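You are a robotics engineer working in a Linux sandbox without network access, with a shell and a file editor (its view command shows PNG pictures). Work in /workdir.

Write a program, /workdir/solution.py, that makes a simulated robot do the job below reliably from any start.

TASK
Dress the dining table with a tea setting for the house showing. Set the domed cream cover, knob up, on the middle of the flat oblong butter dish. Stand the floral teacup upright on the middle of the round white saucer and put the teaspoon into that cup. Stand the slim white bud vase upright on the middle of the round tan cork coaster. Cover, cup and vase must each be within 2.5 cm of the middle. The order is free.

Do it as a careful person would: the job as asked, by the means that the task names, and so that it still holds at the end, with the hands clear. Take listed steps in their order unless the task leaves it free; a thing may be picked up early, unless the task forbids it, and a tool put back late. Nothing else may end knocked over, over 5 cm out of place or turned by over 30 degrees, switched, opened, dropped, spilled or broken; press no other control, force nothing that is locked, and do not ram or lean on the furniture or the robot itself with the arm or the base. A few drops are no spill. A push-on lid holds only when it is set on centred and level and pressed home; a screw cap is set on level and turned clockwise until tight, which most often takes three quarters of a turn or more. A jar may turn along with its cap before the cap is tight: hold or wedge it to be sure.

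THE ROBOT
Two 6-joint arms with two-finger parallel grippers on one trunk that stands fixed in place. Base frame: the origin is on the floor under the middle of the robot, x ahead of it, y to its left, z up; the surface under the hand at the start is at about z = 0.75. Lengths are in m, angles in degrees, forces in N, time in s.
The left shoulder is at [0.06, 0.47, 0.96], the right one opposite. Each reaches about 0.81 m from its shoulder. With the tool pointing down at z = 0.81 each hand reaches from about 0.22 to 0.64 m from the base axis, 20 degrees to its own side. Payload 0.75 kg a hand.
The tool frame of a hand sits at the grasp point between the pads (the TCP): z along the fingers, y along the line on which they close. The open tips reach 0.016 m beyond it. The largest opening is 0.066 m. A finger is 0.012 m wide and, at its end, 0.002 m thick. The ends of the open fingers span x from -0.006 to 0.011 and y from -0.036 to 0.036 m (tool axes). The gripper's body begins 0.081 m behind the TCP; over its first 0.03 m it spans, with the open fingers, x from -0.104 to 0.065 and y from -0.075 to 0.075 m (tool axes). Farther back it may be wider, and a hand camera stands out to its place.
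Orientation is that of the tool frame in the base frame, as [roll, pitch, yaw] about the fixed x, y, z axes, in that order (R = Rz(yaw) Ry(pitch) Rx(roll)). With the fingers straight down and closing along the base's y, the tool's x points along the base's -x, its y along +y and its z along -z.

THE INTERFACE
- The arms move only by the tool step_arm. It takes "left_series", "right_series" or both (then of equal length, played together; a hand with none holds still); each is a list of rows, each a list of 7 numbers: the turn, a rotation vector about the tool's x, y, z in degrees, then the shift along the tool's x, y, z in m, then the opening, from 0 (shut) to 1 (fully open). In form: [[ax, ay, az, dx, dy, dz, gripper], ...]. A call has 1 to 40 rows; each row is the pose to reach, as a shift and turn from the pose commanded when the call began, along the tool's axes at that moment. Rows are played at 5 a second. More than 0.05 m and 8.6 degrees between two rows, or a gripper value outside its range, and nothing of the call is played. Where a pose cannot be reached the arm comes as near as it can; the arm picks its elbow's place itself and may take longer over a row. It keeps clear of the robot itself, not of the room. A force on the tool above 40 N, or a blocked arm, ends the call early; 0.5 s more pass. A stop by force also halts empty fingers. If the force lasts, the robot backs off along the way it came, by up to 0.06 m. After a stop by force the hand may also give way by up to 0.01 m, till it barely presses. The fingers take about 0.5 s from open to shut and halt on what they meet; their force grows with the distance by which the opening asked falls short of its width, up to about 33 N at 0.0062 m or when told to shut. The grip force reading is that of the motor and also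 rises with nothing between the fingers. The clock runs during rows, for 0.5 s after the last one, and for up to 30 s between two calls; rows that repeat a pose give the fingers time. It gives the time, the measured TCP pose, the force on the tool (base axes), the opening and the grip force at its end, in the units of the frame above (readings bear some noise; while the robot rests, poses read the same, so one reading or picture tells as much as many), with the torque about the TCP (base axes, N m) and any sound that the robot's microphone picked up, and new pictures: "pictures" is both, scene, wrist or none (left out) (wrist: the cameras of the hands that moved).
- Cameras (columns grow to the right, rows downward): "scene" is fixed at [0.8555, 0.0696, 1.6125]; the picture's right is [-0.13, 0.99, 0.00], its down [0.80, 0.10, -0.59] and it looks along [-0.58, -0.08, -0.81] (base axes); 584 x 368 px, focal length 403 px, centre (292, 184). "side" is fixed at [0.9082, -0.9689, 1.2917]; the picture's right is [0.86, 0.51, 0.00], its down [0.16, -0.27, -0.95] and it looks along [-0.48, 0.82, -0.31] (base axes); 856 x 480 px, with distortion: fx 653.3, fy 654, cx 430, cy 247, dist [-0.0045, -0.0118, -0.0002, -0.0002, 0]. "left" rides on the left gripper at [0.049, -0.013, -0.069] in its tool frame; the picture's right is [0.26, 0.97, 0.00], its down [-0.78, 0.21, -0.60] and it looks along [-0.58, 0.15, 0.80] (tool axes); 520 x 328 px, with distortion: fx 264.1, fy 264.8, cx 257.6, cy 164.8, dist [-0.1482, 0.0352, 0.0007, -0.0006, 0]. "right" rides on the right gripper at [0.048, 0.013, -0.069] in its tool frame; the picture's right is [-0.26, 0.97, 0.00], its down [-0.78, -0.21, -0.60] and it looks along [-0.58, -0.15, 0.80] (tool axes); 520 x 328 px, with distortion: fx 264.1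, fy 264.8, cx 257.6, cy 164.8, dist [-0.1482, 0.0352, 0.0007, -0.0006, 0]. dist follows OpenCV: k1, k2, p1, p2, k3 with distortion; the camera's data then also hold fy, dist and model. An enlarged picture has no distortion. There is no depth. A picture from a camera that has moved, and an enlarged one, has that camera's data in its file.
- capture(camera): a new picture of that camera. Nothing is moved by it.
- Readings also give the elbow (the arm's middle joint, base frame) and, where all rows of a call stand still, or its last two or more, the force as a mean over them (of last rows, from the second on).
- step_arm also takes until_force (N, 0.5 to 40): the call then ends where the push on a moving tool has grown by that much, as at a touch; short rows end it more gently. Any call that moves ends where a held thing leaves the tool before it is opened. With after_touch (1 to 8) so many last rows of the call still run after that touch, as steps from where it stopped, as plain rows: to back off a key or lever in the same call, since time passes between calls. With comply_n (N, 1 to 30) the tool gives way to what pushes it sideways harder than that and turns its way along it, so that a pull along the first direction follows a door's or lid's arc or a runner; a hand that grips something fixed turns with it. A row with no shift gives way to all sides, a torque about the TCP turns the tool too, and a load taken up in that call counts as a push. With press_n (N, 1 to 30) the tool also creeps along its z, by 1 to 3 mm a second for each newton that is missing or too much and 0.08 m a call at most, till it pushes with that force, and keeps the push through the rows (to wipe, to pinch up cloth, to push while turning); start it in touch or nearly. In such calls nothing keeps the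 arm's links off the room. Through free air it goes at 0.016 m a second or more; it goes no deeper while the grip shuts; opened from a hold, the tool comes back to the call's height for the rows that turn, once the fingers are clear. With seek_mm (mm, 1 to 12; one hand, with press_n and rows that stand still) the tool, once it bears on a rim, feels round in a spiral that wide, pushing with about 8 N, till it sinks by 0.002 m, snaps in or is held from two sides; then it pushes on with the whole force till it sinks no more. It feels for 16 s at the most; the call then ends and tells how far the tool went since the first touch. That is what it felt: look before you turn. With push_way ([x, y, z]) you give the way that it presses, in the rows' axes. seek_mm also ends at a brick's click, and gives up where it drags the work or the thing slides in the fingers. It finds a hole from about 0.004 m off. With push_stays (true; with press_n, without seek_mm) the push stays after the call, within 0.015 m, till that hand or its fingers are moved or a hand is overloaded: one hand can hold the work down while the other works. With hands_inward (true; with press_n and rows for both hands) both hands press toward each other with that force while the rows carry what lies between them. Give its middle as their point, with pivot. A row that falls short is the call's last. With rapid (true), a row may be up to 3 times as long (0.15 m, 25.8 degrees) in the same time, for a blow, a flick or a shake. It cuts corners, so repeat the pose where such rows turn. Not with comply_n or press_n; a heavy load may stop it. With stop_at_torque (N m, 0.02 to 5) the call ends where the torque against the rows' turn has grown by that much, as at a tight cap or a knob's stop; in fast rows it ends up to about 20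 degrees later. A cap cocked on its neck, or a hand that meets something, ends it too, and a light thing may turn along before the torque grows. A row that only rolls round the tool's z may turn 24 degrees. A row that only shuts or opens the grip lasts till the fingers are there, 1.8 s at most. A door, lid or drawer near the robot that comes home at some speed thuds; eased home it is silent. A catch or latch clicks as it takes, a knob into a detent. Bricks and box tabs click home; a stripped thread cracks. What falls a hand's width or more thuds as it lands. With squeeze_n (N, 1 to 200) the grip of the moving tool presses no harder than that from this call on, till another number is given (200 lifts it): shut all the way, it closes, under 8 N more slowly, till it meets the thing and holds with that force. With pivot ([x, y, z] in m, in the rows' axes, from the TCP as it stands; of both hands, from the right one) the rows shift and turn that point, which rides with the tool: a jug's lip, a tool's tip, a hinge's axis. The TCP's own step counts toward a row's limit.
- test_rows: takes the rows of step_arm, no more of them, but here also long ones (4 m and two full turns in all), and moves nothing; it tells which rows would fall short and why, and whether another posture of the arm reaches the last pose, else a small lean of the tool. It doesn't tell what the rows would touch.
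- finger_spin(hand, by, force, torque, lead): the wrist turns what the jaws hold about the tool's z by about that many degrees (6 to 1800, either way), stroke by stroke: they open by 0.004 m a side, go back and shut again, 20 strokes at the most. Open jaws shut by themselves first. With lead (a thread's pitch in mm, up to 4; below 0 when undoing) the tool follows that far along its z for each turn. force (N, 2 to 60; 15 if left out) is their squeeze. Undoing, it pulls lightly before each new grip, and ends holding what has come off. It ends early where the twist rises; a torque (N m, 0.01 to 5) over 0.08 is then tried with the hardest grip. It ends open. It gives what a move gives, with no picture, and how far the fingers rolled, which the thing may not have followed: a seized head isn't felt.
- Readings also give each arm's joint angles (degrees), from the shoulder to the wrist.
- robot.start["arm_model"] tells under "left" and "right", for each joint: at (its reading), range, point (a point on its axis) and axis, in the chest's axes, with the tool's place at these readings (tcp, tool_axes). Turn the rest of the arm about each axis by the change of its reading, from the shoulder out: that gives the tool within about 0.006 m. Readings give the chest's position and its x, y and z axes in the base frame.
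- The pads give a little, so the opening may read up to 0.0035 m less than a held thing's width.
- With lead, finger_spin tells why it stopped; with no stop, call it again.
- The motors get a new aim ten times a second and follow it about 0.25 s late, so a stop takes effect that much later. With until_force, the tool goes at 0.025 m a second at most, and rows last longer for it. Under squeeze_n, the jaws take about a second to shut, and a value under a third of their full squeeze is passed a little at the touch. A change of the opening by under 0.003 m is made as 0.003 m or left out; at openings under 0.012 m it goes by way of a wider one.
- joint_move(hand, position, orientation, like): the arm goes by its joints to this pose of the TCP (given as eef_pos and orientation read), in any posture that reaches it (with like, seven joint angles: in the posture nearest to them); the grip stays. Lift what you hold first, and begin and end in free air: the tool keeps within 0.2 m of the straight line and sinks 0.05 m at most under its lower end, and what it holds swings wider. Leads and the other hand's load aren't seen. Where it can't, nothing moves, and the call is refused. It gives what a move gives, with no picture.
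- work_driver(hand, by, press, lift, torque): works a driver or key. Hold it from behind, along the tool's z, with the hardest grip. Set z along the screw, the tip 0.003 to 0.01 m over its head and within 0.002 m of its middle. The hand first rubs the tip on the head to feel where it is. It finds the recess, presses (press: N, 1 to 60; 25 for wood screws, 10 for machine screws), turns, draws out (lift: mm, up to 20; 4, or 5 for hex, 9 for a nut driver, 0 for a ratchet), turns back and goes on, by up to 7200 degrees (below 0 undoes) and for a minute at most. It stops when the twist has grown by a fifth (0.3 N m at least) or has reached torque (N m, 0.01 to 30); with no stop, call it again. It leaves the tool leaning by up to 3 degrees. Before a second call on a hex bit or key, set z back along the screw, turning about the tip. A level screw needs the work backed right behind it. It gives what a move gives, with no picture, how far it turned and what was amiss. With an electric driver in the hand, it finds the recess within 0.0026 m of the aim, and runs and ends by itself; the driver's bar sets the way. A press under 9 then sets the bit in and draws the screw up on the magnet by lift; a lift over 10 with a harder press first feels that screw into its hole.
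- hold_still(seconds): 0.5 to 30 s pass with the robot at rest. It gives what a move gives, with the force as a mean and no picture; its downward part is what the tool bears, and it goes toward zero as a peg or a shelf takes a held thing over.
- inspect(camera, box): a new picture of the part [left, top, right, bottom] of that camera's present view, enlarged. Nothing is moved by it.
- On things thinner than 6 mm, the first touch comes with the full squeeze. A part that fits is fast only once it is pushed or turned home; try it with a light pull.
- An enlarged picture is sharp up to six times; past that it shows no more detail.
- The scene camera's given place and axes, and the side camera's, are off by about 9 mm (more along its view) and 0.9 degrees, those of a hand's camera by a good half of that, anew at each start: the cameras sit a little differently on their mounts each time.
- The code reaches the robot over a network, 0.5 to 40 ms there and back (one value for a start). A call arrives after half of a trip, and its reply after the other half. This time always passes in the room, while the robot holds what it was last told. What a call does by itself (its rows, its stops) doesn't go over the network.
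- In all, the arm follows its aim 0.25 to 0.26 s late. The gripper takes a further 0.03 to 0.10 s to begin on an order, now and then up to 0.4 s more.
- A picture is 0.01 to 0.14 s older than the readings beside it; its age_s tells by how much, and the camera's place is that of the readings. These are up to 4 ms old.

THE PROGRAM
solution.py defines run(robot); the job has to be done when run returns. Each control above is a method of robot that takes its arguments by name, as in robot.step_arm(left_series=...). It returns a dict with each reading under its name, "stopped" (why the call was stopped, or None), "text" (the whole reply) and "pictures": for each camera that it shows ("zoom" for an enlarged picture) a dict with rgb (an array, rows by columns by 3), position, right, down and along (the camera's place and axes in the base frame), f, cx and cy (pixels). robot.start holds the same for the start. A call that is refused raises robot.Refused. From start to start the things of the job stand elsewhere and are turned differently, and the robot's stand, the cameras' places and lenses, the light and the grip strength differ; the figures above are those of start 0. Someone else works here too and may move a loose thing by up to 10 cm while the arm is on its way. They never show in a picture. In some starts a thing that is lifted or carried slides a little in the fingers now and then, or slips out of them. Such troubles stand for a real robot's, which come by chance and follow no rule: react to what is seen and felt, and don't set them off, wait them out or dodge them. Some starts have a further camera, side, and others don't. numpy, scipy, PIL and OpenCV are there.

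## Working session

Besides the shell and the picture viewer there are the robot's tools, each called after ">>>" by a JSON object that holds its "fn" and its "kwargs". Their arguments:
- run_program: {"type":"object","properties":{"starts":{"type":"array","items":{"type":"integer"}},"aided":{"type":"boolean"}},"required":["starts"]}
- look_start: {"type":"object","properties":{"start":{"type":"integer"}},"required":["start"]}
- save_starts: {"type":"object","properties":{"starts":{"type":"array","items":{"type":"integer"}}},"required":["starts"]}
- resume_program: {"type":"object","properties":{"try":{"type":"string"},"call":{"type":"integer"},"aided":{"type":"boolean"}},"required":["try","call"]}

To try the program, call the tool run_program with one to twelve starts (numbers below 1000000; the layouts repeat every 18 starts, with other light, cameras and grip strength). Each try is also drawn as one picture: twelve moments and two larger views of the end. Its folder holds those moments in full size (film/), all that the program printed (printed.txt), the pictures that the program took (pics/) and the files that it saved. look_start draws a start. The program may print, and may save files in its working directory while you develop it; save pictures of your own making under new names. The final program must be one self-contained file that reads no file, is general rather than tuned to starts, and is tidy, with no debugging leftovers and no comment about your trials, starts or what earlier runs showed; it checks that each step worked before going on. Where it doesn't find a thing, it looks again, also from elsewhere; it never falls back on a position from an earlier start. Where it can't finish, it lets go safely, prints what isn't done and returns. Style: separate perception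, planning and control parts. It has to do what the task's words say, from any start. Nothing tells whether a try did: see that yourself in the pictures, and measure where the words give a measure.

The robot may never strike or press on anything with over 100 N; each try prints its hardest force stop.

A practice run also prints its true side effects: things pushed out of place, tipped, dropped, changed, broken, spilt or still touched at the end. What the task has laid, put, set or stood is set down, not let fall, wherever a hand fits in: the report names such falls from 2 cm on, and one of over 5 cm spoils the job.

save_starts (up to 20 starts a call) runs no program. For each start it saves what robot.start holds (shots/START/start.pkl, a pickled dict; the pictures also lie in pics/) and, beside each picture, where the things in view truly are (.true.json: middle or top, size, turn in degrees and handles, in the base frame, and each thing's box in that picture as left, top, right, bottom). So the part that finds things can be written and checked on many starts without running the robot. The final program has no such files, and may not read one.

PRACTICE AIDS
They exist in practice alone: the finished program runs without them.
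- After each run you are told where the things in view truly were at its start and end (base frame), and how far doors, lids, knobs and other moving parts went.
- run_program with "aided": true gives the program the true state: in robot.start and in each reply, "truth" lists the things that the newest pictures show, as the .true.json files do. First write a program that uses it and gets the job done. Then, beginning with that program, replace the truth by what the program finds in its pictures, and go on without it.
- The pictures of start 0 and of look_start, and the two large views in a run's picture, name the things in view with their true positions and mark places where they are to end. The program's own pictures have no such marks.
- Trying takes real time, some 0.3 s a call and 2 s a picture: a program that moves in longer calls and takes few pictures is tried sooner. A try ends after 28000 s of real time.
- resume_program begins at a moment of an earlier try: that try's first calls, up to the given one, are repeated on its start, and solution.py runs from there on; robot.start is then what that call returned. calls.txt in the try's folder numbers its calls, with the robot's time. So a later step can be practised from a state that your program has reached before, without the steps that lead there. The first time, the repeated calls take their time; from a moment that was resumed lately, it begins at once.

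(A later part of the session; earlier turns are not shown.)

```bash
cd /workdir && cat src/40_control.py src/50_task.py dev/x_debug.py dev/build.py
```

```text
# ======================================================================================
# Control
# ======================================================================================

FRICTION = np.radians([0.12, 0.85, 0.35, 0.15, 0.3, 0.15])   # the lead that keeps each joint moving
ROW_SHIFT, ROW_TURN = 0.028, np.radians(6.0)                 # the most that a row moves at full pace
SQUEEZE = 30


class Setback(Exception):
    """A step did not go as planned."""


class Hand:
    """One arm with its gripper and camera.

    Its true pose is that of the joint readings plus errors: six joint offsets and a twist for the rest.
    A Kalman filter learns them from the pictures.
    """

    def __init__(self, robot, side):
        self.robot, self.side, self.arm = robot, side, Arm(robot.start, side)
        self.errors = np.zeros(12)
        self.covariance = np.diag(np.r_[np.radians([2, 2, 3, 3, 3, 4]), spread((0.008, 0.008, 0.004), 0.5)] ** 2)
        self.sag, self.friction = np.zeros(6), FRICTION.copy()
        self.opening, self.held, self.grip = FULL_OPENING, None, None
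        self._read(robot.start)
        self.command = self.arm.tool(self.joints)
        picture = robot.start["pictures"].get(side) or robot.capture(camera=side)["pictures"][side]
        self.mount = true_mount(picture, inverse(self.command) @ camera_pose(picture), self.width)

    def _read(self, reply):
        reading = frame(reply[self.side + "_eef_pos"], turn("xyz", reply[self.side + "_orientation"]))
        self.joints, self.width = self.arm.joints(reading), reply[self.side + "_gripper_width"]

    # ---- where it truly is

    def pose_at(self, joints):
        return nudged(self.arm.tool(joints + self.errors[:6]), self.errors[6:])

    @property
    def pose(self):
        return self.pose_at(self.joints)

    def joints_for(self, poses):
        """The joint readings at which the tool truly is at these poses, and whether it can get there."""
        tools = np.array(poses)
        tools[..., :3, 3] -= self.errors[6:9]
        tools[..., :3, :3] = cv2.Rodrigues(-self.errors[9:])[0] @ tools[..., :3, :3]
        joints = self.arm.joints(tools) - self.errors[:6]
        within = (joints > JOINT_LOW).all(-1) & (joints < JOINT_HIGH).all(-1)
        return joints, within & (self.arm.spare_reach(tools) > 0.001)

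    def bodies(self):
        upper, fore, _ = self.arm.links(self.joints + self.errors[:6])
        return gripper(self.pose, self.width) + [(ARM_LINK, upper), (ARM_LINK, fore)]

    def _sensitivity(self):
        columns = [difference(self.pose_at(self.joints + step), self.pose) / 1e-4 for step in 1e-4 * np.eye(6)]
        return np.c_[np.transpose(columns), np.eye(6)]

    def belief(self):
        sensitivity = self._sensitivity()
        return Belief(self.pose, sensitivity @ self.covariance @ sensitivity.T)

    def learn(self, belief):
        """Take over what a fit has made of this hand's belief."""
        gain = self.covariance @ self._sensitivity().T @ belief.weight
        self.errors += gain @ difference(belief.pose, belief.prior)
        self.errors[6:] += difference(belief.pose, self.pose)
        self.covariance -= gain @ (np.linalg.inv(belief.weight) - belief.covariance) @ gain.T
        self.forget(0.1)

    def forget(self, amount):
        """The errors change with posture and load; an amount of 1 stands for a long move."""
        self.covariance[6:, 6:] += amount * np.diag(spread(0.003, 0.8) ** 2)

    # ---- moves

    def _play(self, aims, **options):
        """Command the joint values, one row each."""
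        for first in range(0, len(aims), 40):
            tools = [self.arm.tool(aim) for aim in aims[first:first + 40]]
            steps = [inverse(self.command) @ tool for tool in tools]
            rows = [[*Rotation.from_matrix(step[:3, :3]).as_rotvec(degrees=True), *step[:3, 3],
                     self.opening / FULL_OPENING] for step in steps]
            reply = self.robot.step_arm(**{self.side + "_series": np.array(rows).tolist()}, **options)
            self._read(reply)
            self.command = self.arm.tool(self.joints + self.sag) if reply["stopped"] else tools[-1]
            if reply["stopped"]:
                raise Setback(f"the {self.side} arm stopped: {reply['stopped']}")

    def _follow(self, path, pace, touching=False):
        """Ease along a path of joint readings, leading each joint by its friction, and learn how it lags."""
        path = np.vstack([self.joints, path])
        tools = [self.arm.tool(joints) for joints in path]
        steps = np.array([difference(after, before) for before, after in zip(tools, tools[1:])])
        effort = np.cumsum(np.r_[0, np.maximum(length(steps[:, :3]) / ROW_SHIFT, length(steps[:, 3:]) / ROW_TURN)])
        time = np.linspace(0, 1, int(1.3 * effort[-1] / pace) + 3)
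        eased = effort[-1] * (time - 0.3 * np.sin(2 * np.pi * time) / (2 * np.pi))
        course = np.transpose([np.interp(eased, effort, values) for values in path.T])
        aims, way = [], np.zeros(6)
        for before, after in zip(course, course[1:]):
            way = np.clip(way + np.clip((after - before) / np.radians(0.15), -1, 1), -1, 1)
            aims.append(after + self.sag + self.friction * way)
        aims += [aims[-1], course[-1] + self.sag]
        self._play(np.maximum(aims, JOINT_LOW - np.radians([5, 0, 5, 5, 5, 5])))
        self.forget(effort[-1] / 15)
        if not touching:
            lag = np.clip(course[-1] - self.joints, -0.03, 0.03)
            self.sag = np.clip(self.sag + 0.65 * lag, -0.1, 0.1)
            self.friction = np.clip(self.friction + 0.2 * lag * way, 0.5 * FRICTION, 2 * FRICTION)

    def swing(self, pose):
        """Go to the pose by the joints' shortest way."""
        joints = np.clip(self.joints_for(pose)[0], JOINT_LOW, JOINT_HIGH)
        self._follow(np.linspace(self.joints, joints, 20)[1:], 1.0)

    def go(self, poses, pace, touching=False):
        joints, within = self.joints_for(poses)
        if not within[-1] or abs(np.diff(joints, axis=0)).max(initial=0) > 1:
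            raise Setback(f"the {self.side} arm cannot follow its path")
        self._follow(np.clip(joints, JOINT_LOW, JOINT_HIGH), pace, touching)

    def reach(self, pose, pace=0.5, tolerance=0.0012):
        """Go straight to the pose, and correct till the hand is there."""
        for _ in range(5):
            miss = difference(pose, self.pose)
            if length(miss[:3]) < tolerance and length(miss[3:]) < 10 * tolerance:
                return
            self.go(line(self.pose, pose), pace)

    def open(self, opening):
        self.opening, self.held = opening, None
        self._play([self.joints + self.sag] * 3)

    def shut(self):
        self.opening = 0.0
        self._play([self.joints + self.sag] * 7, squeeze_n=SQUEEZE)
# ======================================================================================
# The task
# ======================================================================================

ROUNDS = 16
# Where the left hand waits and looks from (x, y, z, azimuth); the right one mirrors it.
VIEWPOINTS = [(0.30, 0.46, 1.08, -72), (0.28, 0.20, 1.08, -15), (0.50, 0.30, 1.08, -90), (0.30, 0.40, 1.08, -20)]
HELD_WIDTHS = {"cover": 0.008, "vase": 0.018, "cup": -1, "spoon": -1}   # the least, while it is in the fingers
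STEPS = {"cover": "set the cover on the butter dish", "cup": "stand the cup on the saucer",
         "spoon": "put the spoon into the cup", "vase": "stand the vase on the coaster"}


def is_done(name, poses):
    if name not in poses or BASES[name] not in poses:
        return False
    pose, base = poses[name], poses[BASES[name]]
    if name == "spoon":
        return in_cup(pose, poses)
    askew = name == "cover" and abs(wrapped(yaw_of(pose) - yaw_of(base), 180)) > 15
    return apart(pose, base) < 0.012 and tilt_of(pose) < 8 and not askew


def disturbed(before, now):
    """Whether any thing has gone, or is so far from where it was that a plan no longer holds."""
    changes = [difference(now[name], before[name]) for name in before if name in now]
    return len(changes) < len(before) or any(length(change[:3]) > 0.015 or length(change[3:]) > 0.25
                                             for change in changes)


def withdraw(hand, viewpoint=0):
    """Rise clear of the things, and go to a viewpoint."""
    if bottom(gripper(hand.pose, hand.width)) < HOVER_Z - 0.02:
        near = within_reach(hand, backed_off(hand.pose, NEAR))
        hand.go(line(hand.pose, near) + line(near, hover_over(hand, hand.pose)), 0.6)
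    x, y, z, azimuth = VIEWPOINTS[viewpoint % len(VIEWPOINTS)]
    mirror = 1 if hand.side == "left" else -1
    place = tool_at((x, mirror * y, z), 0, mirror * azimuth, 5)
    if length(difference(place, hand.pose)[:3]) > 0.05 or hand.opening < FULL_OPENING:
        hand.opening = FULL_OPENING
        hand.swing(place)


def check_hold(scene, hand, point=None):
    name = hand.held
    if hand.width < HELD_WIDTHS[name] or not scene.look(hand, name, point):
        raise Setback(f"the {name} is not in the fingers")


def pick_up(scene, hand, name, grasp):
    """Close in on a thing, looking at each stage, grip it and lift it."""
    planned = dict(scene.poses)

    def target():
        if not scene.look(hand, name) or disturbed(planned, scene.poses):
            raise Setback(f"the table has changed on the way to the {name}")
        return scene.poses[name] @ grasp

    hand.opening = OPENINGS[name]
    hand.swing(hover_over(hand, planned[name] @ grasp))
    hand.reach(backed_off(target(), NEAR), 0.6, 0.003)
    on_table = name == "spoon"
    hand.reach(shifted(target(), 0.006 * on_table * UP), 0.3)
    tool = target()
    hand.reach(shifted(tool, 0.004 * on_table * UP), 0.2)
    if on_table:
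        hand.go(line(hand.pose, shifted(tool, -0.0015 * UP)), 0.1, touching=True)
    hand.shut()
    if hand.width < HELD_WIDTHS[name]:
        raise Setback(f"the fingers missed the {name}")
    hand.held, hand.grip = name, inverse(hand.pose) @ scene.poses.pop(name)
    hand.forget(0.5)
    hand.go(line(hand.pose, raised(hand, hand.pose, name, hand.grip, CARRY_HEIGHTS[0])), 0.3)
    check_hold(scene, hand)


def set_down(scene, hand, goal):
    """Lower the held thing till it rests at the goal, and let go."""
    name = hand.held
    hand.reach(shifted(goal, 0.004 * UP) @ inverse(hand.grip), 0.2)
    hand.go(line(hand.pose, shifted(goal, -0.002 * UP) @ inverse(hand.grip)), 0.1, touching=True)
    hand.open(OPENINGS[name])
    hand.forget(0.5)
    scene.poses[name] = goal


def deliver(scene, hand):
    """Carry the held thing to its seat, or to a stopover, or else back."""
    name = hand.held
    for _ in range(5):
        planned, planner, grasps = dict(scene.poses), Planner(scene), {hand: inverse(hand.grip)[None]}
        plan = planner.plan(name, None, grasps, 2) or planner.transfer(name, None, scene.last_seen[name][None], grasps, 0)
        if not plan:
            break
        _, _, goal, path = plan
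        hand.go(path, 0.6)
        for height in (0.015, None):
            check_hold(scene, hand, goal[:3, 3])
            if disturbed(planned, scene.poses):
                break
            if BASES[name] in scene.poses:
                seat = min(seats(name, scene.poses), key=lambda seat: length(difference(seat, goal)))
                goal = seat if length(difference(seat, goal)[:3]) < 0.02 else goal
            if height is None:
                return set_down(scene, hand, goal)
            hand.reach(shifted(goal, height * UP) @ inverse(hand.grip), 0.3, 0.002)
    raise Setback(f"there is no way to carry the {name}")


def next_step(scene):
    """The first open step for which there is a plan, with its hand and grasp."""
    planner = Planner(scene)
    for name in STEPS:
        ready = name != "spoon" or is_done("cup", scene.poses)
        if ready and name in scene.poses and not is_done(name, scene.poses):
            plan = planner.plan(name, scene.poses[name], planner.all_grasps(name))
            if plan:
                return name, plan[0], plan[1]
    return None


def run(robot):
    hands = {side: Hand(robot, side) for side in HANDS}
    scene, fruitless = Scene(robot, hands), 0
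    for _ in range(ROUNDS):
        try:
            for hand in hands.values():
                if hand.opening == 0:
                    hand.open(0.04)
                withdraw(hand, fruitless)
            scene.survey()
            if all(is_done(name, scene.poses) for name in STEPS) or fruitless == len(VIEWPOINTS):
                break
            step = next_step(scene)
            fruitless = 0 if step else fruitless + 1
            if step:
                name, hand, grasp = step
                for other in hands.values():
                    withdraw(other)
                pick_up(scene, hand, name, grasp)
                deliver(scene, hand)
        except (Setback, robot.Refused) as setback:
            print(setback)
    for name, step in STEPS.items():
        print(("done: " if is_done(name, scene.poses) else "NOT done: ") + step)
# ---------------------------------------------------------------- debug wrappers (dev only)
import time as _time, pickle as _pickle, traceback as _tb
_NAMES={'butter dish lid':'cover','floral teacup':'cup','teaspoon':'spoon','bud vase':'vase','coaster':'coaster','gold-rimmed saucer':'saucer','butter dish':'dish'}
_log=open('log.txt','w'); _S={'n':0,'truth':{},'t':0,'calls':0}
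np.set_printoptions(suppress=True,precision=1,linewidth=220)
def _p(*a): print(f"[{_S['calls']} {_S['t']:.0f}s]",*a,file=_log,flush=True)
_print=print
class _Robot:
    def __init__(s,r): s._r=r; s.start=r.start; s.Refused=r.Refused; s._take(r.start)
    def _take(s,rep):
        _S['t']=rep.get('time',_S['t'])
        for o in rep.get('truth') or []:
            if o['name'] in _NAMES and 'centre' in o: _S['truth'][_NAMES[o['name']]]=o
        if rep.get('stopped'): _p('STOPPED',rep['stopped'],'|',rep['text'][:300].replace('\n',' '))
        for l in rep.get('text','').split('\n'):
            if any(w in l.lower() for w in ('sound','heard','thud','short')): _p('TEXT',l[:200])
    def __getattr__(s,k):
        f=getattr(s._r,k)
        def g(**kw):
            rep=f(**kw); _S['calls']+=1; s._take(rep); return rep
        return g
def _draw(view,poses):
    im=np.ascontiguousarray((255*(np.clip(view.image,0,255)/255)**0.8).astype(np.uint8))
    for name in poses:
        o=seen_outline(view,name,poses,90)
        for p in view.pixels(carry(poses[name],o.points)):
            x,y=np.round(p).astype(int)
            if 0<=x<im.shape[1] and 0<=y<im.shape[0]: im[y:y+2,x:x+2]=(255,0,0)
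    return cv2.resize(im,(600,368))
_MID={'cover':(0,0,.0372),'cup':(.0143,0,.033),'vase':(0,0,.075),'spoon':(0,0,.0068),'dish':(0,0,.0075),'saucer':(0,0,.0078),'coaster':(0,0,.003)}
_commit=Scene.commit
def _c(self,views,poses):
    before={s:h.pose for s,h in self.hands.items()}; grips={s:h.grip for s,h in self.hands.items()}
    _commit(self,views,poses); _S['n']+=1; n=_S['n']
    cv2.imwrite(f'look{n:02d}.jpg',np.hstack([_draw(v,poses) for v in views[:3]])[...,::-1])
    _p(f'LOOK {n}',' '.join(f"{name[:3]}:"+'/'.join(('%d'%(e*100) if s>0.15 else '-') for s,e in [evidence(v,name,poses) for v in views]) for name in poses))
    for v in views:
        if v.camera in self.hands:
            h=self.hands[v.camera]; sc=[1e3,1e3,1e3,57,57,57]
            _p('   ',v.camera,'corr',difference(h.pose,before[v.camera])*sc,f'w {h.width*1e3:.1f}',*(['grip',difference(h.grip,grips[v.camera])[3:]*57,(carry(h.grip,_MID[h.held])-carry(grips[v.camera],_MID[h.held]))*1e3,f'tilt {tilt_of(poses[h.held]):.1f}'] if h.held else []))
    if _S['truth']:
        e={k:(carry(poses[k],_MID[k])-_S['truth'][k]['centre'])*1e3 for k in poses if k in _S['truth']}
        g=np.median(list(e.values()),0)*[1,1,0]
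        _p('    err',g,' '.join(f"{k[:3]}{x-g}"+(f"t{_S['truth'][k].get('tilt')}" if _S['truth'][k].get('tilt') else '') for k,x in e.items() if length(x-g)>3 or _S['truth'][k].get('tilt')))
Scene.commit=_c
def _wrap(f,show):
    def g(*a,**k):
        t=_time.process_time()
        try: r=f(*a,**k)
        except Setback as e: _p('SETBACK in',f.__name__,e); raise
        _p(f.__name__,show(r,*a),f'cpu {_time.process_time()-t:.1f}'); return r
    return g
Scene.find=_wrap(Scene.find,lambda r,s,v,n,sp,*a:f'{n} spots {len(sp)} -> {None if r[0] is None else np.round(r[0][:3,3]*1e3)} {r[1]:.2f}')
Planner.plan=_wrap(Planner.plan,lambda r,s,n,*a:f'{n} '+('none' if not r else f'{r[0].side} goal {np.round(r[2][:3,3]*1e3)} tilt {180-tilt_of(r[2]@r[1]):.0f} top {max(T[2,3] for T in r[3]):.2f} q {np.degrees(r[0].joints_for(r[2]@r[1])[0]).round()}'))
Hand.reach=_wrap(Hand.reach,lambda r,h,T,*a:f'miss {difference(T,h.pose)*[1e3,1e3,1e3,57,57,57]}')
Hand.shut=_wrap(Hand.shut,lambda r,h:f'width {h.width*1e3:.1f} z {h.pose[2,3]*1e3:.1f}')
Hand.open=_wrap(Hand.open,lambda r,h,o:f'width {h.width*1e3:.1f} z {h.pose[2,3]*1e3:.1f}')
for _n in ('pick_up','deliver','set_down'): globals()[_n]=_wrap(globals()[_n],lambda r,*a:'ok')
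_run=run
def run(robot):
    try: _run(_Robot(robot))
    except Exception: _p(_tb.format_exc()); raise
    _print('looks',_S['n'],'cpu',round(_time.process_time()))
import glob,sys
parts=[open(f).read().strip('\n') for f in sorted(glob.glob('/workdir/src/*.py'))]
text='\n\n\n'.join(parts)+'\n'
open('/workdir/dev/sol.py','w').write(text)
if len(sys.argv)>1:
    for extra in sys.argv[1:]: text+='\n\n'+open(f'/workdir/dev/{extra}.py').read()
open('/workdir/solution.py','w').write(text)
```

>>> {"fn": "run_program", "kwargs": {"starts": [1,2,3,4,5,6], "aided": true}}

```text
start 1: the program ran to its end; ended at 323 s after 195 calls; force stops 0; side effects: none; picture: runs/008_start1/film.png
truly, at the start (base frame, m): butter dish lid middle [0.578, 0.299, 0.787], turned 90.0 degrees; butter dish top [0.604, 0.076, 0.756], turned -116.0 degrees; floral teacup middle [0.357, 0.248, 0.783], turned 0.0 degrees; saucer top [0.418, 0.019, 0.755], turned 87.0 degrees; teaspoon middle [0.339, -0.118, 0.757], turned -178.0 degrees; bud vase middle [0.64, -0.25, 0.825], turned -116.0 degrees; coaster top [0.424, -0.21, 0.756], turned -107.0 degrees; gold-rimmed saucer middle [0.418, 0.019, 0.759], turned 87.0 degrees; coaster middle [0.424, -0.21, 0.753], turned -107.0 degrees; butter dish middle [0.604, 0.076, 0.758], turned -116.0 degrees
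truly, at the end (base frame, m): butter dish lid middle [0.608, 0.076, 0.794], turned 64.0 degrees; butter dish top [0.604, 0.076, 0.756], turned -116.0 degrees; floral teacup middle [0.426, 0.023, 0.788], turned 15.0 degrees; saucer top [0.418, 0.019, 0.755], turned 87.0 degrees; teaspoon middle [0.448, 0.019, 0.814], turned 167.0 degrees; bud vase middle [0.423, -0.212, 0.831], turned -109.0 degrees; coaster top [0.424, -0.21, 0.756], turned -107.0 degrees; coaster middle [0.424, -0.21, 0.753], turned -107.0 degrees
done: set the cover on the butter dish
done: stand the cup on the saucer
done: put the spoon into the cup
done: stand the vase on the coaster
looks 36 cpu 62

start 2: the program ran to its end; ended at 302 s after 181 calls; force stops 0; side effects: none; picture: runs/008_start2/film.png
truly, at the start (base frame, m): butter dish lid middle [0.566, 0.16, 0.787], turned 90.0 degrees; butter dish top [0.56, -0.138, 0.756], turned 14.0 degrees; floral teacup middle [0.402, 0.188, 0.783], turned 0.0 degrees; saucer top [0.35, 0.001, 0.755], turned -18.0 degrees; teaspoon middle [0.336, -0.228, 0.757], turned -85.0 degrees; bud vase middle [0.551, -0.29, 0.825], turned -82.0 degrees; coaster top [0.418, -0.385, 0.756], turned 77.0 degrees; coaster middle [0.418, -0.385, 0.753], turned 77.0 degrees; butter dish middle [0.56, -0.138, 0.758], turned 14.0 degrees; gold-rimmed saucer middle [0.35, 0.001, 0.759], turned -18.0 degrees
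truly, at the end (base frame, m): butter dish lid middle [0.561, -0.138, 0.794], turned 14.0 degrees; butter dish top [0.56, -0.138, 0.756], turned 14.0 degrees; floral teacup middle [0.364, 0.001, 0.788], turned 4.0 degrees; saucer top [0.35, 0.001, 0.755], turned -18.0 degrees; teaspoon middle [0.346, 0.03, 0.811], turned -82.0 degrees; bud vase middle [0.418, -0.384, 0.831], turned -89.0 degrees; coaster top [0.418, -0.385, 0.756], turned 77.0 degrees; coaster middle [0.418, -0.385, 0.753], turned 77.0 degrees
done: set the cover on the butter dish
done: stand the cup on the saucer
done: put the spoon into the cup
done: stand the vase on the coaster
looks 36 cpu 66

start 3: the program ran to its end; ended at 245 s after 138 calls; force stops 0; side effects: none; picture: runs/008_start3/film.png
truly, at the start (base frame, m): butter dish lid middle [0.529, 0.281, 0.787], turned 90.0 degrees; butter dish top [0.54, 0.031, 0.756], turned 90.0 degrees; floral teacup middle [0.329, 0.23, 0.783], turned 0.0 degrees; saucer top [0.378, 0.059, 0.755], turned -3.0 degrees; teaspoon middle [0.37, -0.049, 0.757], turned 0.0 degrees; bud vase middle [0.472, -0.234, 0.825], turned -177.0 degrees; coaster top [0.27, -0.177, 0.756], turned 97.0 degrees; coaster middle [0.27, -0.177, 0.753], turned 97.0 degrees; gold-rimmed saucer middle [0.378, 0.059, 0.759], turned -3.0 degrees; butter dish middle [0.54, 0.031, 0.758], turned 90.0 degrees
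truly, at the end (base frame, m): butter dish lid middle [0.544, 0.031, 0.794], turned 90.0 degrees; butter dish top [0.54, 0.031, 0.756], turned 90.0 degrees; floral teacup middle [0.395, 0.067, 0.788], turned -3.0 degrees; saucer top [0.378, 0.059, 0.755], turned -3.0 degrees; teaspoon middle [0.352, 0.069, 0.81], turned 2.0 degrees; bud vase middle [0.269, -0.177, 0.831], turned -172.0 degrees; coaster top [0.27, -0.177, 0.756], turned 96.0 degrees; coaster middle [0.27, -0.177, 0.753], turned 96.0 degrees
done: set the cover on the butter dish
done: stand the cup on the saucer
done: put the spoon into the cup
done: stand the vase on the coaster
looks 29 cpu 66

start 4: the program ran to its end; ended at 257 s after 150 calls; force stops 0; side effects: none; picture: runs/008_start4/film.png
truly, at the start (base frame, m): butter dish lid middle [0.524, 0.231, 0.787], turned 90.0 degrees; butter dish top [0.59, 0.04, 0.756], turned 90.0 degrees; floral teacup middle [0.35, 0.291, 0.783], turned 0.0 degrees; saucer top [0.36, 0.097, 0.755], turned 178.0 degrees; teaspoon middle [0.378, -0.053, 0.757], turned 180.0 degrees; bud vase middle [0.512, -0.23, 0.825], turned -20.0 degrees; coaster top [0.312, -0.139, 0.756], turned -102.0 degrees; coaster middle [0.312, -0.139, 0.753], turned -102.0 degrees; gold-rimmed saucer middle [0.36, 0.097, 0.759], turned 178.0 degrees; butter dish middle [0.59, 0.04, 0.758], turned 90.0 degrees
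truly, at the end (base frame, m): butter dish lid middle [0.593, 0.04, 0.794], turned 90.0 degrees; butter dish top [0.59, 0.04, 0.756], turned 90.0 degrees; floral teacup middle [0.375, 0.095, 0.788], turned -3.0 degrees; saucer top [0.36, 0.097, 0.755], turned 178.0 degrees; teaspoon middle [0.377, 0.121, 0.811], turned -124.0 degrees; bud vase middle [0.311, -0.138, 0.831], turned -22.0 degrees; coaster top [0.312, -0.139, 0.756], turned -102.0 degrees
the table has changed on the way to the cup
done: set the cover on the butter dish
done: stand the cup on the saucer
done: put the spoon into the cup
done: stand the vase on the coaster
looks 32 cpu 59

start 5: the program ran to its end; ended at 362 s after 236 calls; force stops 0; side effects: none; picture: runs/008_start5/film.png
truly, at the start (base frame, m): butter dish lid middle [0.537, 0.227, 0.787], turned 90.0 degrees; butter dish top [0.568, -0.087, 0.756], turned 98.0 degrees; floral teacup middle [0.378, 0.209, 0.783], turned 0.0 degrees; saucer top [0.327, 0.008, 0.755], turned 141.0 degrees; teaspoon middle [0.37, -0.152, 0.757], turned 0.0 degrees; bud vase middle [0.519, -0.273, 0.825], turned 120.0 degrees; coaster top [0.311, -0.293, 0.756], turned -179.0 degrees; gold-rimmed saucer middle [0.327, 0.008, 0.759], turned 141.0 degrees; coaster middle [0.311, -0.293, 0.753], turned -179.0 degrees; butter dish middle [0.568, -0.087, 0.758], turned 98.0 degrees
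truly, at the end (base frame, m): butter dish lid middle [0.568, -0.085, 0.794], turned 99.0 degrees; butter dish top [0.568, -0.087, 0.756], turned 98.0 degrees; floral teacup middle [0.342, 0.008, 0.788], turned 6.0 degrees; saucer top [0.327, 0.008, 0.755], turned 141.0 degrees; teaspoon middle [0.298, 0.01, 0.811], turned -16.0 degrees; bud vase middle [0.311, -0.293, 0.831], turned 124.0 degrees; coaster top [0.311, -0.293, 0.756], turned -179.0 degrees; coaster middle [0.311, -0.293, 0.753], turned -179.0 degrees
the table has changed on the way to the cover
done: set the cover on the butter dish
done: stand the cup on the saucer
done: put the spoon into the cup
done: stand the vase on the coaster
looks 39 cpu 94

start 6: the program ran to its end; ended at 286 s after 151 calls; force stops 0; side effects: none; picture: runs/008_start6/film.png
truly, at the start (base frame, m): butter dish lid middle [0.619, 0.186, 0.787], turned 90.0 degrees; butter dish top [0.59, -0.097, 0.756], turned 90.0 degrees; floral teacup middle [0.45, 0.132, 0.783], turned 0.0 degrees; saucer top [0.432, -0.145, 0.755], turned -170.0 degrees; teaspoon middle [0.291, -0.179, 0.757], turned 96.0 degrees; bud vase middle [0.594, -0.241, 0.825], turned -5.0 degrees; coaster top [0.47, -0.366, 0.756], turned -157.0 degrees; gold-rimmed saucer middle [0.432, -0.145, 0.759], turned -170.0 degrees; coaster middle [0.47, -0.366, 0.753], turned -157.0 degrees; butter dish middle [0.59, -0.097, 0.758], turned 90.0 degrees
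truly, at the end (base frame, m): butter dish lid middle [0.591, -0.097, 0.794], turned -90.0 degrees; butter dish top [0.59, -0.097, 0.756], turned 90.0 degrees; floral teacup middle [0.442, -0.135, 0.788], turned 46.0 degrees; saucer top [0.432, -0.145, 0.755], turned -170.0 degrees; teaspoon middle [0.44, -0.177, 0.812], turned 109.0 degrees; bud vase middle [0.594, -0.241, 0.825], turned -5.0 degrees; coaster top [0.47, -0.366, 0.756], turned -157.0 degrees; gold-rimmed saucer middle [0.432, -0.145, 0.759], turned -170.0 degrees; butter dish middle [0.59, -0.097, 0.758], turned 90.0 degrees; coaster middle [0.47, -0.366, 0.753], turned -157.0 degrees
the table has changed on the way to the cup
the right arm cannot follow its path
the right arm cannot follow its path
the right arm cannot follow its path
the right arm cannot follow its path
the right arm cannot follow its path
the right arm cannot follow its path
the right arm cannot follow its path
the right arm cannot follow its path
the right arm cannot follow its path
the right arm cannot follow its path
the right arm cannot follow its path
done: set the cover on the butter dish
done: stand the cup on the saucer
done: put the spoon into the cup
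NOT done: stand the vase on the coaster
looks 31 cpu 77
```

```bash
cd /workdir && for s in 1 4 5 6; do echo == $s; grep -E "plan|SETBACK|STOPPED|TEXT|find|shut|open" runs/008_start$s/log.txt | cut -c1-170 | head -40; done
```

```text
== 1
[3 10s] find dish spots 45 -> [595.  76. 750.] 0.96 cpu 1.5
[3 10s] find saucer spots 45 -> [409.  17. 750.] 0.95 cpu 0.3
[3 10s] find coaster spots 45 -> [ 415. -213.  750.] 0.98 cpu 0.3
[3 10s] find cover spots 45 -> [566. 299. 750.] 0.99 cpu 1.7
[3 10s] find vase spots 45 -> [ 635. -250.  750.] 0.93 cpu 0.3
[3 10s] find cup spots 45 -> [329. 246. 750.] 0.92 cpu 1.9
[6 10s] find spoon spots 45 -> [ 335. -122.  750.] 0.82 cpu 20.2
[6 10s] plan cover left goal [600.  72. 756.] tilt 30 top 0.86 q [-40.  20.  31.  20.  52. -38.] cpu 0.0
[21 60s] shut width 22.5 z 822.2 cpu 0.0
[24 63s] plan cover left goal [600.  73. 756.] tilt 29 top 0.86 q [-41.  20.  32.  19.  52. -37.] cpu 0.0
[41 88s] open width 52.2 z 830.6 cpu 0.0
[46 97s] plan cup left goal [415.  15. 755.] tilt 10 top 0.85 q [-45.  29.  48.  -9.  67. -11.] cpu 0.0
[58 117s] shut width 3.0 z 809.3 cpu 0.0
[61 119s] plan cup left goal [415.  15. 755.] tilt 8 top 0.85 q [-46.  28.  44.  -7.  73. -28.] cpu 0.0
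[76 142s] open width 36.0 z 819.4 cpu 0.0
[81 151s] plan cup left goal [415.  15. 755.] tilt 10 top 0.85 q [-45.  33.  57.  -9.  60. -26.] cpu 0.0
[98 179s] shut width 3.0 z 816.5 cpu 0.0
[101 181s] plan cup left goal [415.  15. 755.] tilt 9 top 0.85 q [-46.  28.  46.  -8.  72. -29.] cpu 0.0
[117 202s] open width 35.7 z 825.7 cpu 0.0
[122 211s] plan spoon right goal [447.   6. 810.] tilt 45 top 0.92 q [ 63.  22.  39. -46.  67. -84.] cpu 0.1
[135 234s] shut width 7.0 z 766.1 cpu 0.0
[138 236s] plan spoon right goal [449.  16. 812.] tilt 46 top 0.92 q [ 62.  26.  48. -48.  56. -93.] cpu 0.0
[151 256s] open width 32.0 z 846.3 cpu 0.0
[156 267s] plan vase right goal [ 420. -214.  756.] tilt 15 top 0.92 q [36. 63. 94. -1. 44. 11.] cpu 0.0
[177 298s] shut width 30.2 z 875.5 cpu 0.0
[180 301s] plan vase right goal [ 419. -216.  756.] tilt 14 top 0.92 q [36. 64. 95. -2. 43. 12.] cpu 0.0
[190 315s] open width 64.5 z 885.8 cpu 0.0
== 4
[3 10s] find dish spots 45 -> [578.  45. 750.] 0.89 cpu 1.7
[3 10s] find saucer spots 45 -> [345. 105. 750.] 0.93 cpu 0.3
[3 10s] find coaster spots 45 -> [ 294. -135.  750.] 0.89 cpu 0.3
[3 10s] find cover spots 45 -> [512. 239. 750.] 0.86 cpu 1.8
[3 10s] find vase spots 45 -> [ 496. -229.  750.] 0.84 cpu 0.4
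[3 10s] find cup spots 45 -> [319. 303. 750.] 0.87 cpu 1.9
[6 10s] find spoon spots 45 -> [372. -49. 750.] 0.79 cpu 20.7
[6 10s] plan cover left goal [586.  41. 756.] tilt 30 top 0.86 q [-37.  19.  31. -10.  51.   8.] cpu 0.0
[19 57s] shut width 22.6 z 823.2 cpu 0.0
[22 60s] plan cover left goal [587.  41. 756.] tilt 29 top 0.86 q [-36.  18.  27. -10.  54.   8.] cpu 0.0
[35 79s] open width 51.6 z 831.2 cpu 0.0
[40 88s] plan cup left goal [359. 100. 755.] tilt 10 top 0.85 q [-56.  37.  62.   4.  71. -31.] cpu 0.0
[46 98s] find cup spots 4 -> [388. 249. 750.] 0.82 cpu 0.7
[46 98s] SETBACK in pick_up the table has changed on the way to the cup
[51 107s] plan cup left goal [359. 100. 755.] tilt 10 top 0.85 q [-56.  37.  62.   4.  72. -32.] cpu 0.0
[63 126s] shut width 2.4 z 809.3 cpu 0.0
[66 128s] plan cup left goal [359.  99. 755.] tilt 8 top 0.85 q [-56.  38.  64.   3.  71. -30.] cpu 0.0
[75 140s] open width 36.5 z 814.9 cpu 0.0
[80 149s] plan spoon right goal [381. 130. 811.] tilt 36 top 0.93 q [62. 23. 36. -2. 40.  4.] cpu 0.0
[101 182s] shut width 7.0 z 767.2 cpu 0.0
[104 185s] plan spoon right goal [381. 131. 810.] tilt 34 top 0.93 q [61. 22. 35.  0. 42.  1.] cpu 0.0
[114 203s] open width 31.9 z 846.5 cpu 0.0
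[119 213s] plan vase right goal [ 310. -135.  756.] tilt 0 top 0.92 q [52. 60. 87.  2. 62. 19.] cpu 0.0
[132 232s] shut width 28.1 z 882.2 cpu 0.0
[135 235s] plan vase right goal [ 310. -137.  756.] tilt 0 top 0.92 q [52. 61. 88.  1. 61. 19.] cpu 0.0
[145 249s] open width 63.8 z 885.7 cpu 0.0
== 5
[3 10s] find dish spots 45 -> [575. -63. 750.] 0.97 cpu 1.6
[3 10s] find saucer spots 45 -> [338.  31. 750.] 0.85 cpu 0.3
[3 10s] find coaster spots 45 -> [ 325. -258.  750.] 0.95 cpu 0.3
[3 10s] find cover spots 45 -> [543. 244. 750.] 0.92 cpu 1.7
[3 10s] find vase spots 45 -> [ 527. -243.  750.] 0.88 cpu 0.3
[3 10s] find cup spots 45 -> [379. 323. 750.] 0.46 cpu 1.6
[4 10s] find cup spots 45 -> [369. 224. 750.] 0.73 cpu 3.3
[9 10s] find spoon spots 45 -> [ 375. -140.  750.] 0.70 cpu 20.1
[11 10s] find spoon spots 4 -> [ 239. -108.  750.] 0.61 cpu 1.1
[13 10s] find spoon spots 4 -> [242.  -2. 750.] 0.57 cpu 1.1
[15 10s] find spoon spots 4 -> [ 251. -400.  750.] 0.60 cpu 1.1
[17 10s] find spoon spots 4 -> [256. 240. 750.] 0.59 cpu 1.2
[18 10s] find spoon spots 4 -> None 0.00 cpu 1.1
[19 10s] find spoon spots 4 -> None 0.00 cpu 1.1
[20 10s] find spoon spots 4 -> None 0.00 cpu 1.1
[22 10s] find spoon spots 4 -> [604. 263. 750.] 0.48 cpu 1.0
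[22 10s] plan cover left goal [475. 100. 750.] tilt 0 top 0.92 q [-42.  29.  44.  -1.  74. -24.] cpu 0.3
[25 55s] find cup spots 4 -> [364. 298. 750.] 0.47 cpu 0.5
[29 60s] find cover spots 4 -> [613. 238. 750.] 0.70 cpu 0.6
[29 60s] find cup spots 4 -> [376. 311. 750.] 0.48 cpu 0.4
[29 60s] SETBACK in pick_up the table has changed on the way to the cover
[38 69s] find spoon spots 4 -> [ 373. -144.  750.] 0.68 cpu 2.3
[38 69s] plan cover left goal [475. 100. 750.] tilt 15 top 0.86 q [-45.  38.  63.   8.  51. -31.] cpu 0.3
[41 79s] find cup spots 4 -> [375. 312. 750.] 0.46 cpu 0.3
[47 86s] find cup spots 4 -> [334. 157. 750.] 0.47 cpu 0.3
[53 96s] shut width 21.5 z 822.0 cpu 0.0
[56 98s] find cup spots 4 -> [364. 298. 750.] 0.46 cpu 0.3
[56 98s] plan cover left goal [475. 100. 750.] tilt 14 top 0.86 q [-44.  37.  62.   7.  52. -30.] cpu 0.2
[71 120s] open width 52.3 z 821.5 cpu 0.0
[80 129s] find spoon spots 4 -> [ 373. -144.  750.] 0.68 cpu 2.4
[80 129s] plan cover right goal [569. -78. 756.] tilt 40 top 0.86 q [ 40.  35.  64. -29.  24.  35.] cpu 0.0
[83 140s] find cup spots 4 -> [372. 306. 750.] 0.38 cpu 0.6
[86 144s] find cup spots 4 -> [364. 299. 750.] 0.44 cpu 0.7
[93 154s] find cup spots 4 -> [363. 299. 750.] 0.46 cpu 0.5
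[99 164s] shut width 22.6 z 823.3 cpu 0.0
[102 166s] find cup spots 4 -> [364. 299. 750.] 0.46 cpu 0.5
[102 166s] plan cover right goal [570. -78. 756.] tilt 39 top 0.86 q [ 41.  34.  63. -28.  27.  34.] cpu 0.0
[116 186s] open width 51.5 z 829.7 cpu 0.0
[124 195s] find spoon spots 4 -> [ 373. -143.  750.] 0.66 cpu 2.6
[124 195s] plan cup left goal [330.  15. 755.] tilt 10 top 0.85 q [-67.  27.  43.   8.  77. -24.] cpu 0.0
== 6
[3 9s] find dish spots 45 -> [608. -81. 750.] 0.96 cpu 1.7
[3 9s] find saucer spots 45 -> [ 453. -125.  750.] 0.90 cpu 0.3
[3 9s] find coaster spots 45 -> [ 487. -344.  750.] 0.91 cpu 0.3
[3 9s] find cover spots 45 -> [642. 201. 750.] 0.90 cpu 1.9
[3 9s] find vase spots 45 -> [ 523. -212.  750.] 0.40 cpu 0.3
[3 9s] find cup spots 45 -> [ 538. -110.  751.] 0.56 cpu 1.7
[4 9s] find vase spots 45 -> [ 605. -231.  750.] 0.88 cpu 0.7
[4 9s] find cup spots 45 -> [447. 142. 750.] 0.79 cpu 3.7
[6 9s] find spoon spots 45 -> [ 297. -173.  750.] 0.72 cpu 21.3
[6 9s] plan cover left goal [400.   0. 750.] tilt 15 top 0.92 q [-50.  28.  43. -14.  69.  74.] cpu 0.2
[21 65s] shut width 21.4 z 821.4 cpu 0.0
[24 67s] plan cover left goal [400.   0. 750.] tilt 14 top 0.92 q [-51.  28.  45. -14.  67.  73.] cpu 0.2
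[35 88s] open width 52.4 z 822.5 cpu 0.0
[41 98s] find spoon spots 4 -> [ 294. -177.  750.] 0.73 cpu 2.2
[41 98s] plan cover right goal [592. -96. 756.] tilt 30 top 0.86 q [ 39.  28.  47. -18.  43.  35.] cpu 0.0
[53 120s] shut width 22.6 z 821.7 cpu 0.0
[56 123s] plan cover right goal [594. -95. 756.] tilt 31 top 0.87 q [ 40.  30.  51. -20.  41.  37.] cpu 0.0
[66 140s] open width 51.5 z 828.9 cpu 0.0
[72 149s] find spoon spots 4 -> [ 297. -176.  750.] 0.71 cpu 2.5
[72 149s] plan cup right goal [ 438. -143.  755.] tilt 31 top 0.85 q [ 26.  44.  82.  42.  43. -72.] cpu 0.1
[75 161s] find cover spots 4 -> [604. -94. 758.] 0.61 cpu 0.6
[78 165s] find cover spots 4 -> [598. -97. 757.] 0.64 cpu 0.5
[78 165s] SETBACK in pick_up the table has changed on the way to the cup
[84 176s] find spoon spots 4 -> [ 300. -174.  750.] 0.72 cpu 2.2
[84 176s] plan cup right goal [ 440. -142.  755.] tilt 31 top 0.85 q [ 26.  44.  82.  42.  43. -72.] cpu 0.0
[93 194s] find cover spots 4 -> [599. -96. 757.] 0.63 cpu 0.6
[100 204s] find cover spots 4 -> [599. -96. 756.] 0.64 cpu 0.5
[104 211s] shut width 2.5 z 810.0 cpu 0.0
[107 214s] find cover spots 4 -> [600. -95. 756.] 0.68 cpu 0.5
[107 214s] plan cup right goal [ 440. -141.  755.] tilt 30 top 0.85 q [ 29.  47.  86.  40.  35. -68.] cpu 0.0
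[121 235s] open width 35.7 z 815.5 cpu 0.0
[127 243s] find spoon spots 4 -> [ 300. -173.  750.] 0.70 cpu 2.4
[127 243s] plan spoon right goal [ 451. -178.  810.] tilt 44 top 0.92 q [ 50.  30.  54. -35.  92. -49.] cpu 0.1
[130 252s] find cover spots 4 -> [608. -92. 757.] 0.63 cpu 0.6
[133 256s] find cover spots 4 -> [589. -93. 757.] 0.60 cpu 0.3
[133 256s] find cup spots 4 -> [422. -55. 751.] 0.47 cpu 0.6
[136 260s] find cover spots 4 -> [588. -93. 757.] 0.57 cpu 0.3
[136 260s] find cup spots 4 -> [422. -56. 751.] 0.45 cpu 0.5
[139 267s] shut width 6.5 z 766.2 cpu 0.0
[142 269s] find cover spots 4 -> [589. -93. 757.] 0.57 cpu 0.3
```

View /workdir/runs/008_start6/film.png

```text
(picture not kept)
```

```bash
cd /workdir && grep -n -A70 "open width 36.0" runs/008_start1/log.txt | cut -c1-200 | head -30; echo; grep -B22 "open width 36.0" runs/008_start1/log.txt | cut -c1-200; echo; tail -22 runs/008_start6/log.txt | cut -c1-200
```

```text
73:[76 142s] open width 36.0 z 819.4 cpu 0.0
74-[76 142s] set_down ok cpu 0.0
75-[76 142s] deliver ok cpu 1.5
76-[81 151s] LOOK 15 dis:97/98/90 sau:98/97/92 coa:95/65/90 vas:92/93/98 spo:78/82/82 cov:91/71/82 cup:91/77/76
77-[81 151s]     left corr [ 1.5 -0.2 -1.6  0.7  0.4 -0.1] w 66.0
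78-[81 151s]     right corr [-0.4 -0.8 -1.   0.2 -0.1 -0. ] w 66.0
79-[81 151s]     err [-3.2 -4.2  0. ] 
80-[81 151s] plan cup left goal [415.  15. 755.] tilt 10 top 0.85 q [-45.  33.  57.  -9.  60. -26.] cpu 0.0
81-[84 159s] LOOK 16 dis:96/97 sau:98/97 coa:95/81 vas:92/- spo:77/87 cov:90/83 cup:90/88
82-[84 159s]     left corr [ 0.9  0.6  0.7 -0.4  0.5 -0.1] w 36.0
83-[84 159s]     err [-3.3 -3.9  0. ] 
84-[85 162s] reach miss [ 1.2  1.4 -0.4 -0.1  0.2 -0.1] cpu 0.0
85-[87 162s] LOOK 17 dis:97/98 sau:98/99 coa:93/91 vas:93/- spo:72/72 cov:93/79 cup:88/89
86-[87 162s]     left corr [-0.6 -0.8 -0.6  0.5 -0.3 -0.1] w 36.0
87-[87 162s]     err [-3.5 -3.8  0. ] 
88-[92 172s] reach miss [ 1.1 -0.6  2.  -0.2 -0.1 -0. ] cpu 0.0
89-[94 172s] LOOK 18 dis:97/98 sau:98/99 coa:96/- vas:93/- spo:80/- cov:92/93 cup:80/92
90-[94 172s]     left corr [-0.2  0.2 -0.4 -0.1 -0.   0.2] w 36.0
91-[94 172s]     err [-3.3 -3.9  0. ] 
92-[97 177s] reach miss [-0.2  0.5 -0.7  0.2  0.1  0. ] cpu 0.0
93-[98 179s] shut width 3.0 z 816.5 cpu 0.0
94-[101 181s] LOOK 19 dis:97/- sau:98/99 coa:97/- vas:93/- spo:79/- cov:93/- cup:67/98
95-[101 181s]     left corr [-0.7 -0.7  1.2  0.1 -0.   0.1] w 2.7 grip [ 3.7 -6.1  2.5] [-4.  -0.3 -0.1] tilt 5.8
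96-[101 181s]     err [-3.3 -4.3  0. ] cup[ 4.5 -1.6  0.9]t2
97-[101 181s] pick_up ok cpu 3.7
98-[101 181s] plan cup left goal [415.  15. 755.] tilt 9 top 0.85 q [-46.  28.  46.  -8.  72. -29.] cpu 0.0
99-[104 184s] LOOK 20 dis:99/- sau:92/99 coa:89/- vas:-/- spo:86/- cov:99/- cup:-/98
100-[104 184s]     left corr [-0.3  0.6 -0.2 -0.5 -0.3  0. ] w 2.7 grip [0.4 0.6 0.7] [ 0.1 -0.3  0.3] tilt 1.0
101-[104 184s]     err [-3.3 -4.3 -0. ] cup[ 4.  -0.3 -0.1]t6
102-[109 192s] reach miss [-0.3 -0.1  1.2 -0.1 -0.1  0. ] cpu 0.0

[52 107s] LOOK 10 dis:97/97 sau:98/- coa:96/- vas:93/- cup:92/92 spo:77/- cov:91/86
[52 107s]     left corr [ 0.1 -0.2 -0.6 -0.2 -0.1  0.1] w 36.0
[52 107s]     err [-3.4 -4.   0. ] cov[-2.6  0.6 -2.7]
[55 114s] reach miss [0.  0.6 0.5 0.  0.2 0.4] cpu 0.0
[57 114s] LOOK 11 dis:97/99 sau:98/- coa:97/- vas:92/- cup:95/94 spo:77/- cov:91/91
[57 114s]     left corr [ 0.2  0.  -0.4 -0.1  0.1 -0.1] w 36.0
[57 114s]     err [-3.5 -4.1  0. ] 
[57 114s] reach miss [-0.4  0.6  0.9  0.2  0.1  0.5] cpu 0.0
[58 117s] shut width 3.0 z 809.3 cpu 0.0
[61 119s] LOOK 12 dis:97/- sau:98/- coa:96/- vas:93/- spo:78/- cov:92/- cup:85/94
[61 119s]     left corr [-2.3  0.8  2.   0.3  0.2 -0. ] w 3.0 grip [ 4.5 -5.5  1.1] [-4.1 -0.5 -0.2] tilt 6.8
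[61 119s]     err [-3.2 -4.4  0. ] cup[ 1.5 -2.9  0.2]t3
[61 119s] pick_up ok cpu 3.4
[61 119s] plan cup left goal [415.  15. 755.] tilt 8 top 0.85 q [-46.  28.  44.  -7.  73. -28.] cpu 0.0
[64 125s] LOOK 13 dis:99/- sau:93/99 coa:86/- vas:-/- spo:89/- cov:99/- cup:-/98
[64 125s]     left corr [ 2.2  0.1  0.9 -0.  -0.4  0.1] w 3.0 grip [ 0.3 -0.6  1. ] [-0.5 -0.3  0.3] tilt 1.1
[64 125s]     err [-3.6 -4.2 -0. ] cup[ 5.7 -1.2 -0.1]t6
[69 133s] reach miss [ 1.2  0.5  0.2  0.1 -0.1 -0. ] cpu 0.0
[71 133s] LOOK 14 dis:99/- sau:95/99 coa:87/- vas:-/- spo:88/- cov:99/- cup:-/99
[71 133s]     left corr [-0.2  0.4  0.1 -0.4 -0.3 -0.1] w 3.0 grip [-0.4 -0.4  0.1] [-0.   0.1 -0.4] tilt 0.7
[71 133s]     err [-3.7 -4.3  0. ] cup[ 4.9 -1.   0.6]t7
[74 138s] reach miss [ 0.6 -0.3 -0.5 -0.1 -0.1 -0. ] cpu 0.0
[76 142s] open width 36.0 z 819.4 cpu 0.0

[139 267s] shut width 6.5 z 766.2 cpu 0.0
[142 269s] find cover spots 4 -> [589. -93. 757.] 0.57 cpu 0.3
[142 269s] find cup spots 4 -> [ 420. -228.  750.] 0.42 cpu 0.5
[142 269s] LOOK 29 dis:96/- sau:87/99 coa:73/- vas:87/- cov:63/- cup:59/- spo:85/94
[142 269s]     right corr [-1.4  0.8  0.7 -0.1 -0.1  0.1] w 6.5 grip [ 2.3 -0.2 -0. ] [ 0.8 -1.   1.1] tilt 1.9
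[142 269s]     err [ 7.8  4.5 -0. ] coa[-5.3 -1.2  0.1] cov[ 8.9  1.1 -0.7] cup[-3.   0.   2.5] spo[-0.2  1.2 -0.6]t1
[142 269s] pick_up ok cpu 5.1
[142 269s] plan spoon right goal [ 448. -179.  810.] tilt 43 top 0.91 q [ 49.  28.  51. -31.  95. -51.] cpu 0.0
[145 276s] find coaster spots 4 -> [ 480. -358.  750.] 0.59 cpu 0.2
[145 276s] find cup spots 4 -> [ 436. -141.  756.] 0.63 cpu 0.6
[145 276s] LOOK 30 dis:-/- sau:95/- coa:61/65 vas:92/94 cov:92/- cup:63/- spo:82/97
[145 276s]     right corr [ 0.9  3.1  1.1 -0.4  0.2 -1.3] w 6.5 grip [ 5.6 -1.8  0.5] [-0.1  0.1  0.4] tilt 40.6
[145 276s]     err [ 8.4  4.3 -0. ] coa[-6.1 -1.3  0.1] spo[ 0.2  2.8 -1.2]t42
[146 280s] reach miss [ 0.3 -0.1 -0.5 -0.4 -0.2 -0.1] cpu 0.0
[148 280s] find coaster spots 4 -> [ 480. -358.  750.] 0.68 cpu 0.2
[148 280s] LOOK 31 dis:-/- sau:94/- coa:74/43 vas:92/- cov:92/- cup:81/- spo:59/98
[148 280s]     right corr [ 0.4 -0.2  0.   0.1 -0.1 -0.1] w 6.5 grip [ 2.6 -2.4  0.2] [ 1.7 -0.   0.5] tilt 40.1
[148 280s]     err [ 8.7  4.6 -0. ] coa[1.  3.7 0. ] spo[ 1.1  0.8 -0.5]t45
[149 283s] reach miss [-0.8  0.5 -0.3 -0.1  0.1  0.1] cpu 0.0
[151 286s] open width 31.6 z 840.1 cpu 0.0
[151 286s] set_down ok cpu 0.0
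[151 286s] deliver ok cpu 2.3
```

```bash
cd /workdir && python3 -c "
import cv2,numpy as np
d='runs/008_start1/'
cv2.imwrite('/tmp/m.png',np.vstack([cv2.imread(d+f'look{n}.jpg')[:,:1200] for n in (11,12,14)]))"; ls runs/008_start1/pics | head -5; ls runs/008_start1/pics | wc -l
```

```text
000_left.json
000_left.png
000_right.json
000_right.png
000_scene.json
166
```

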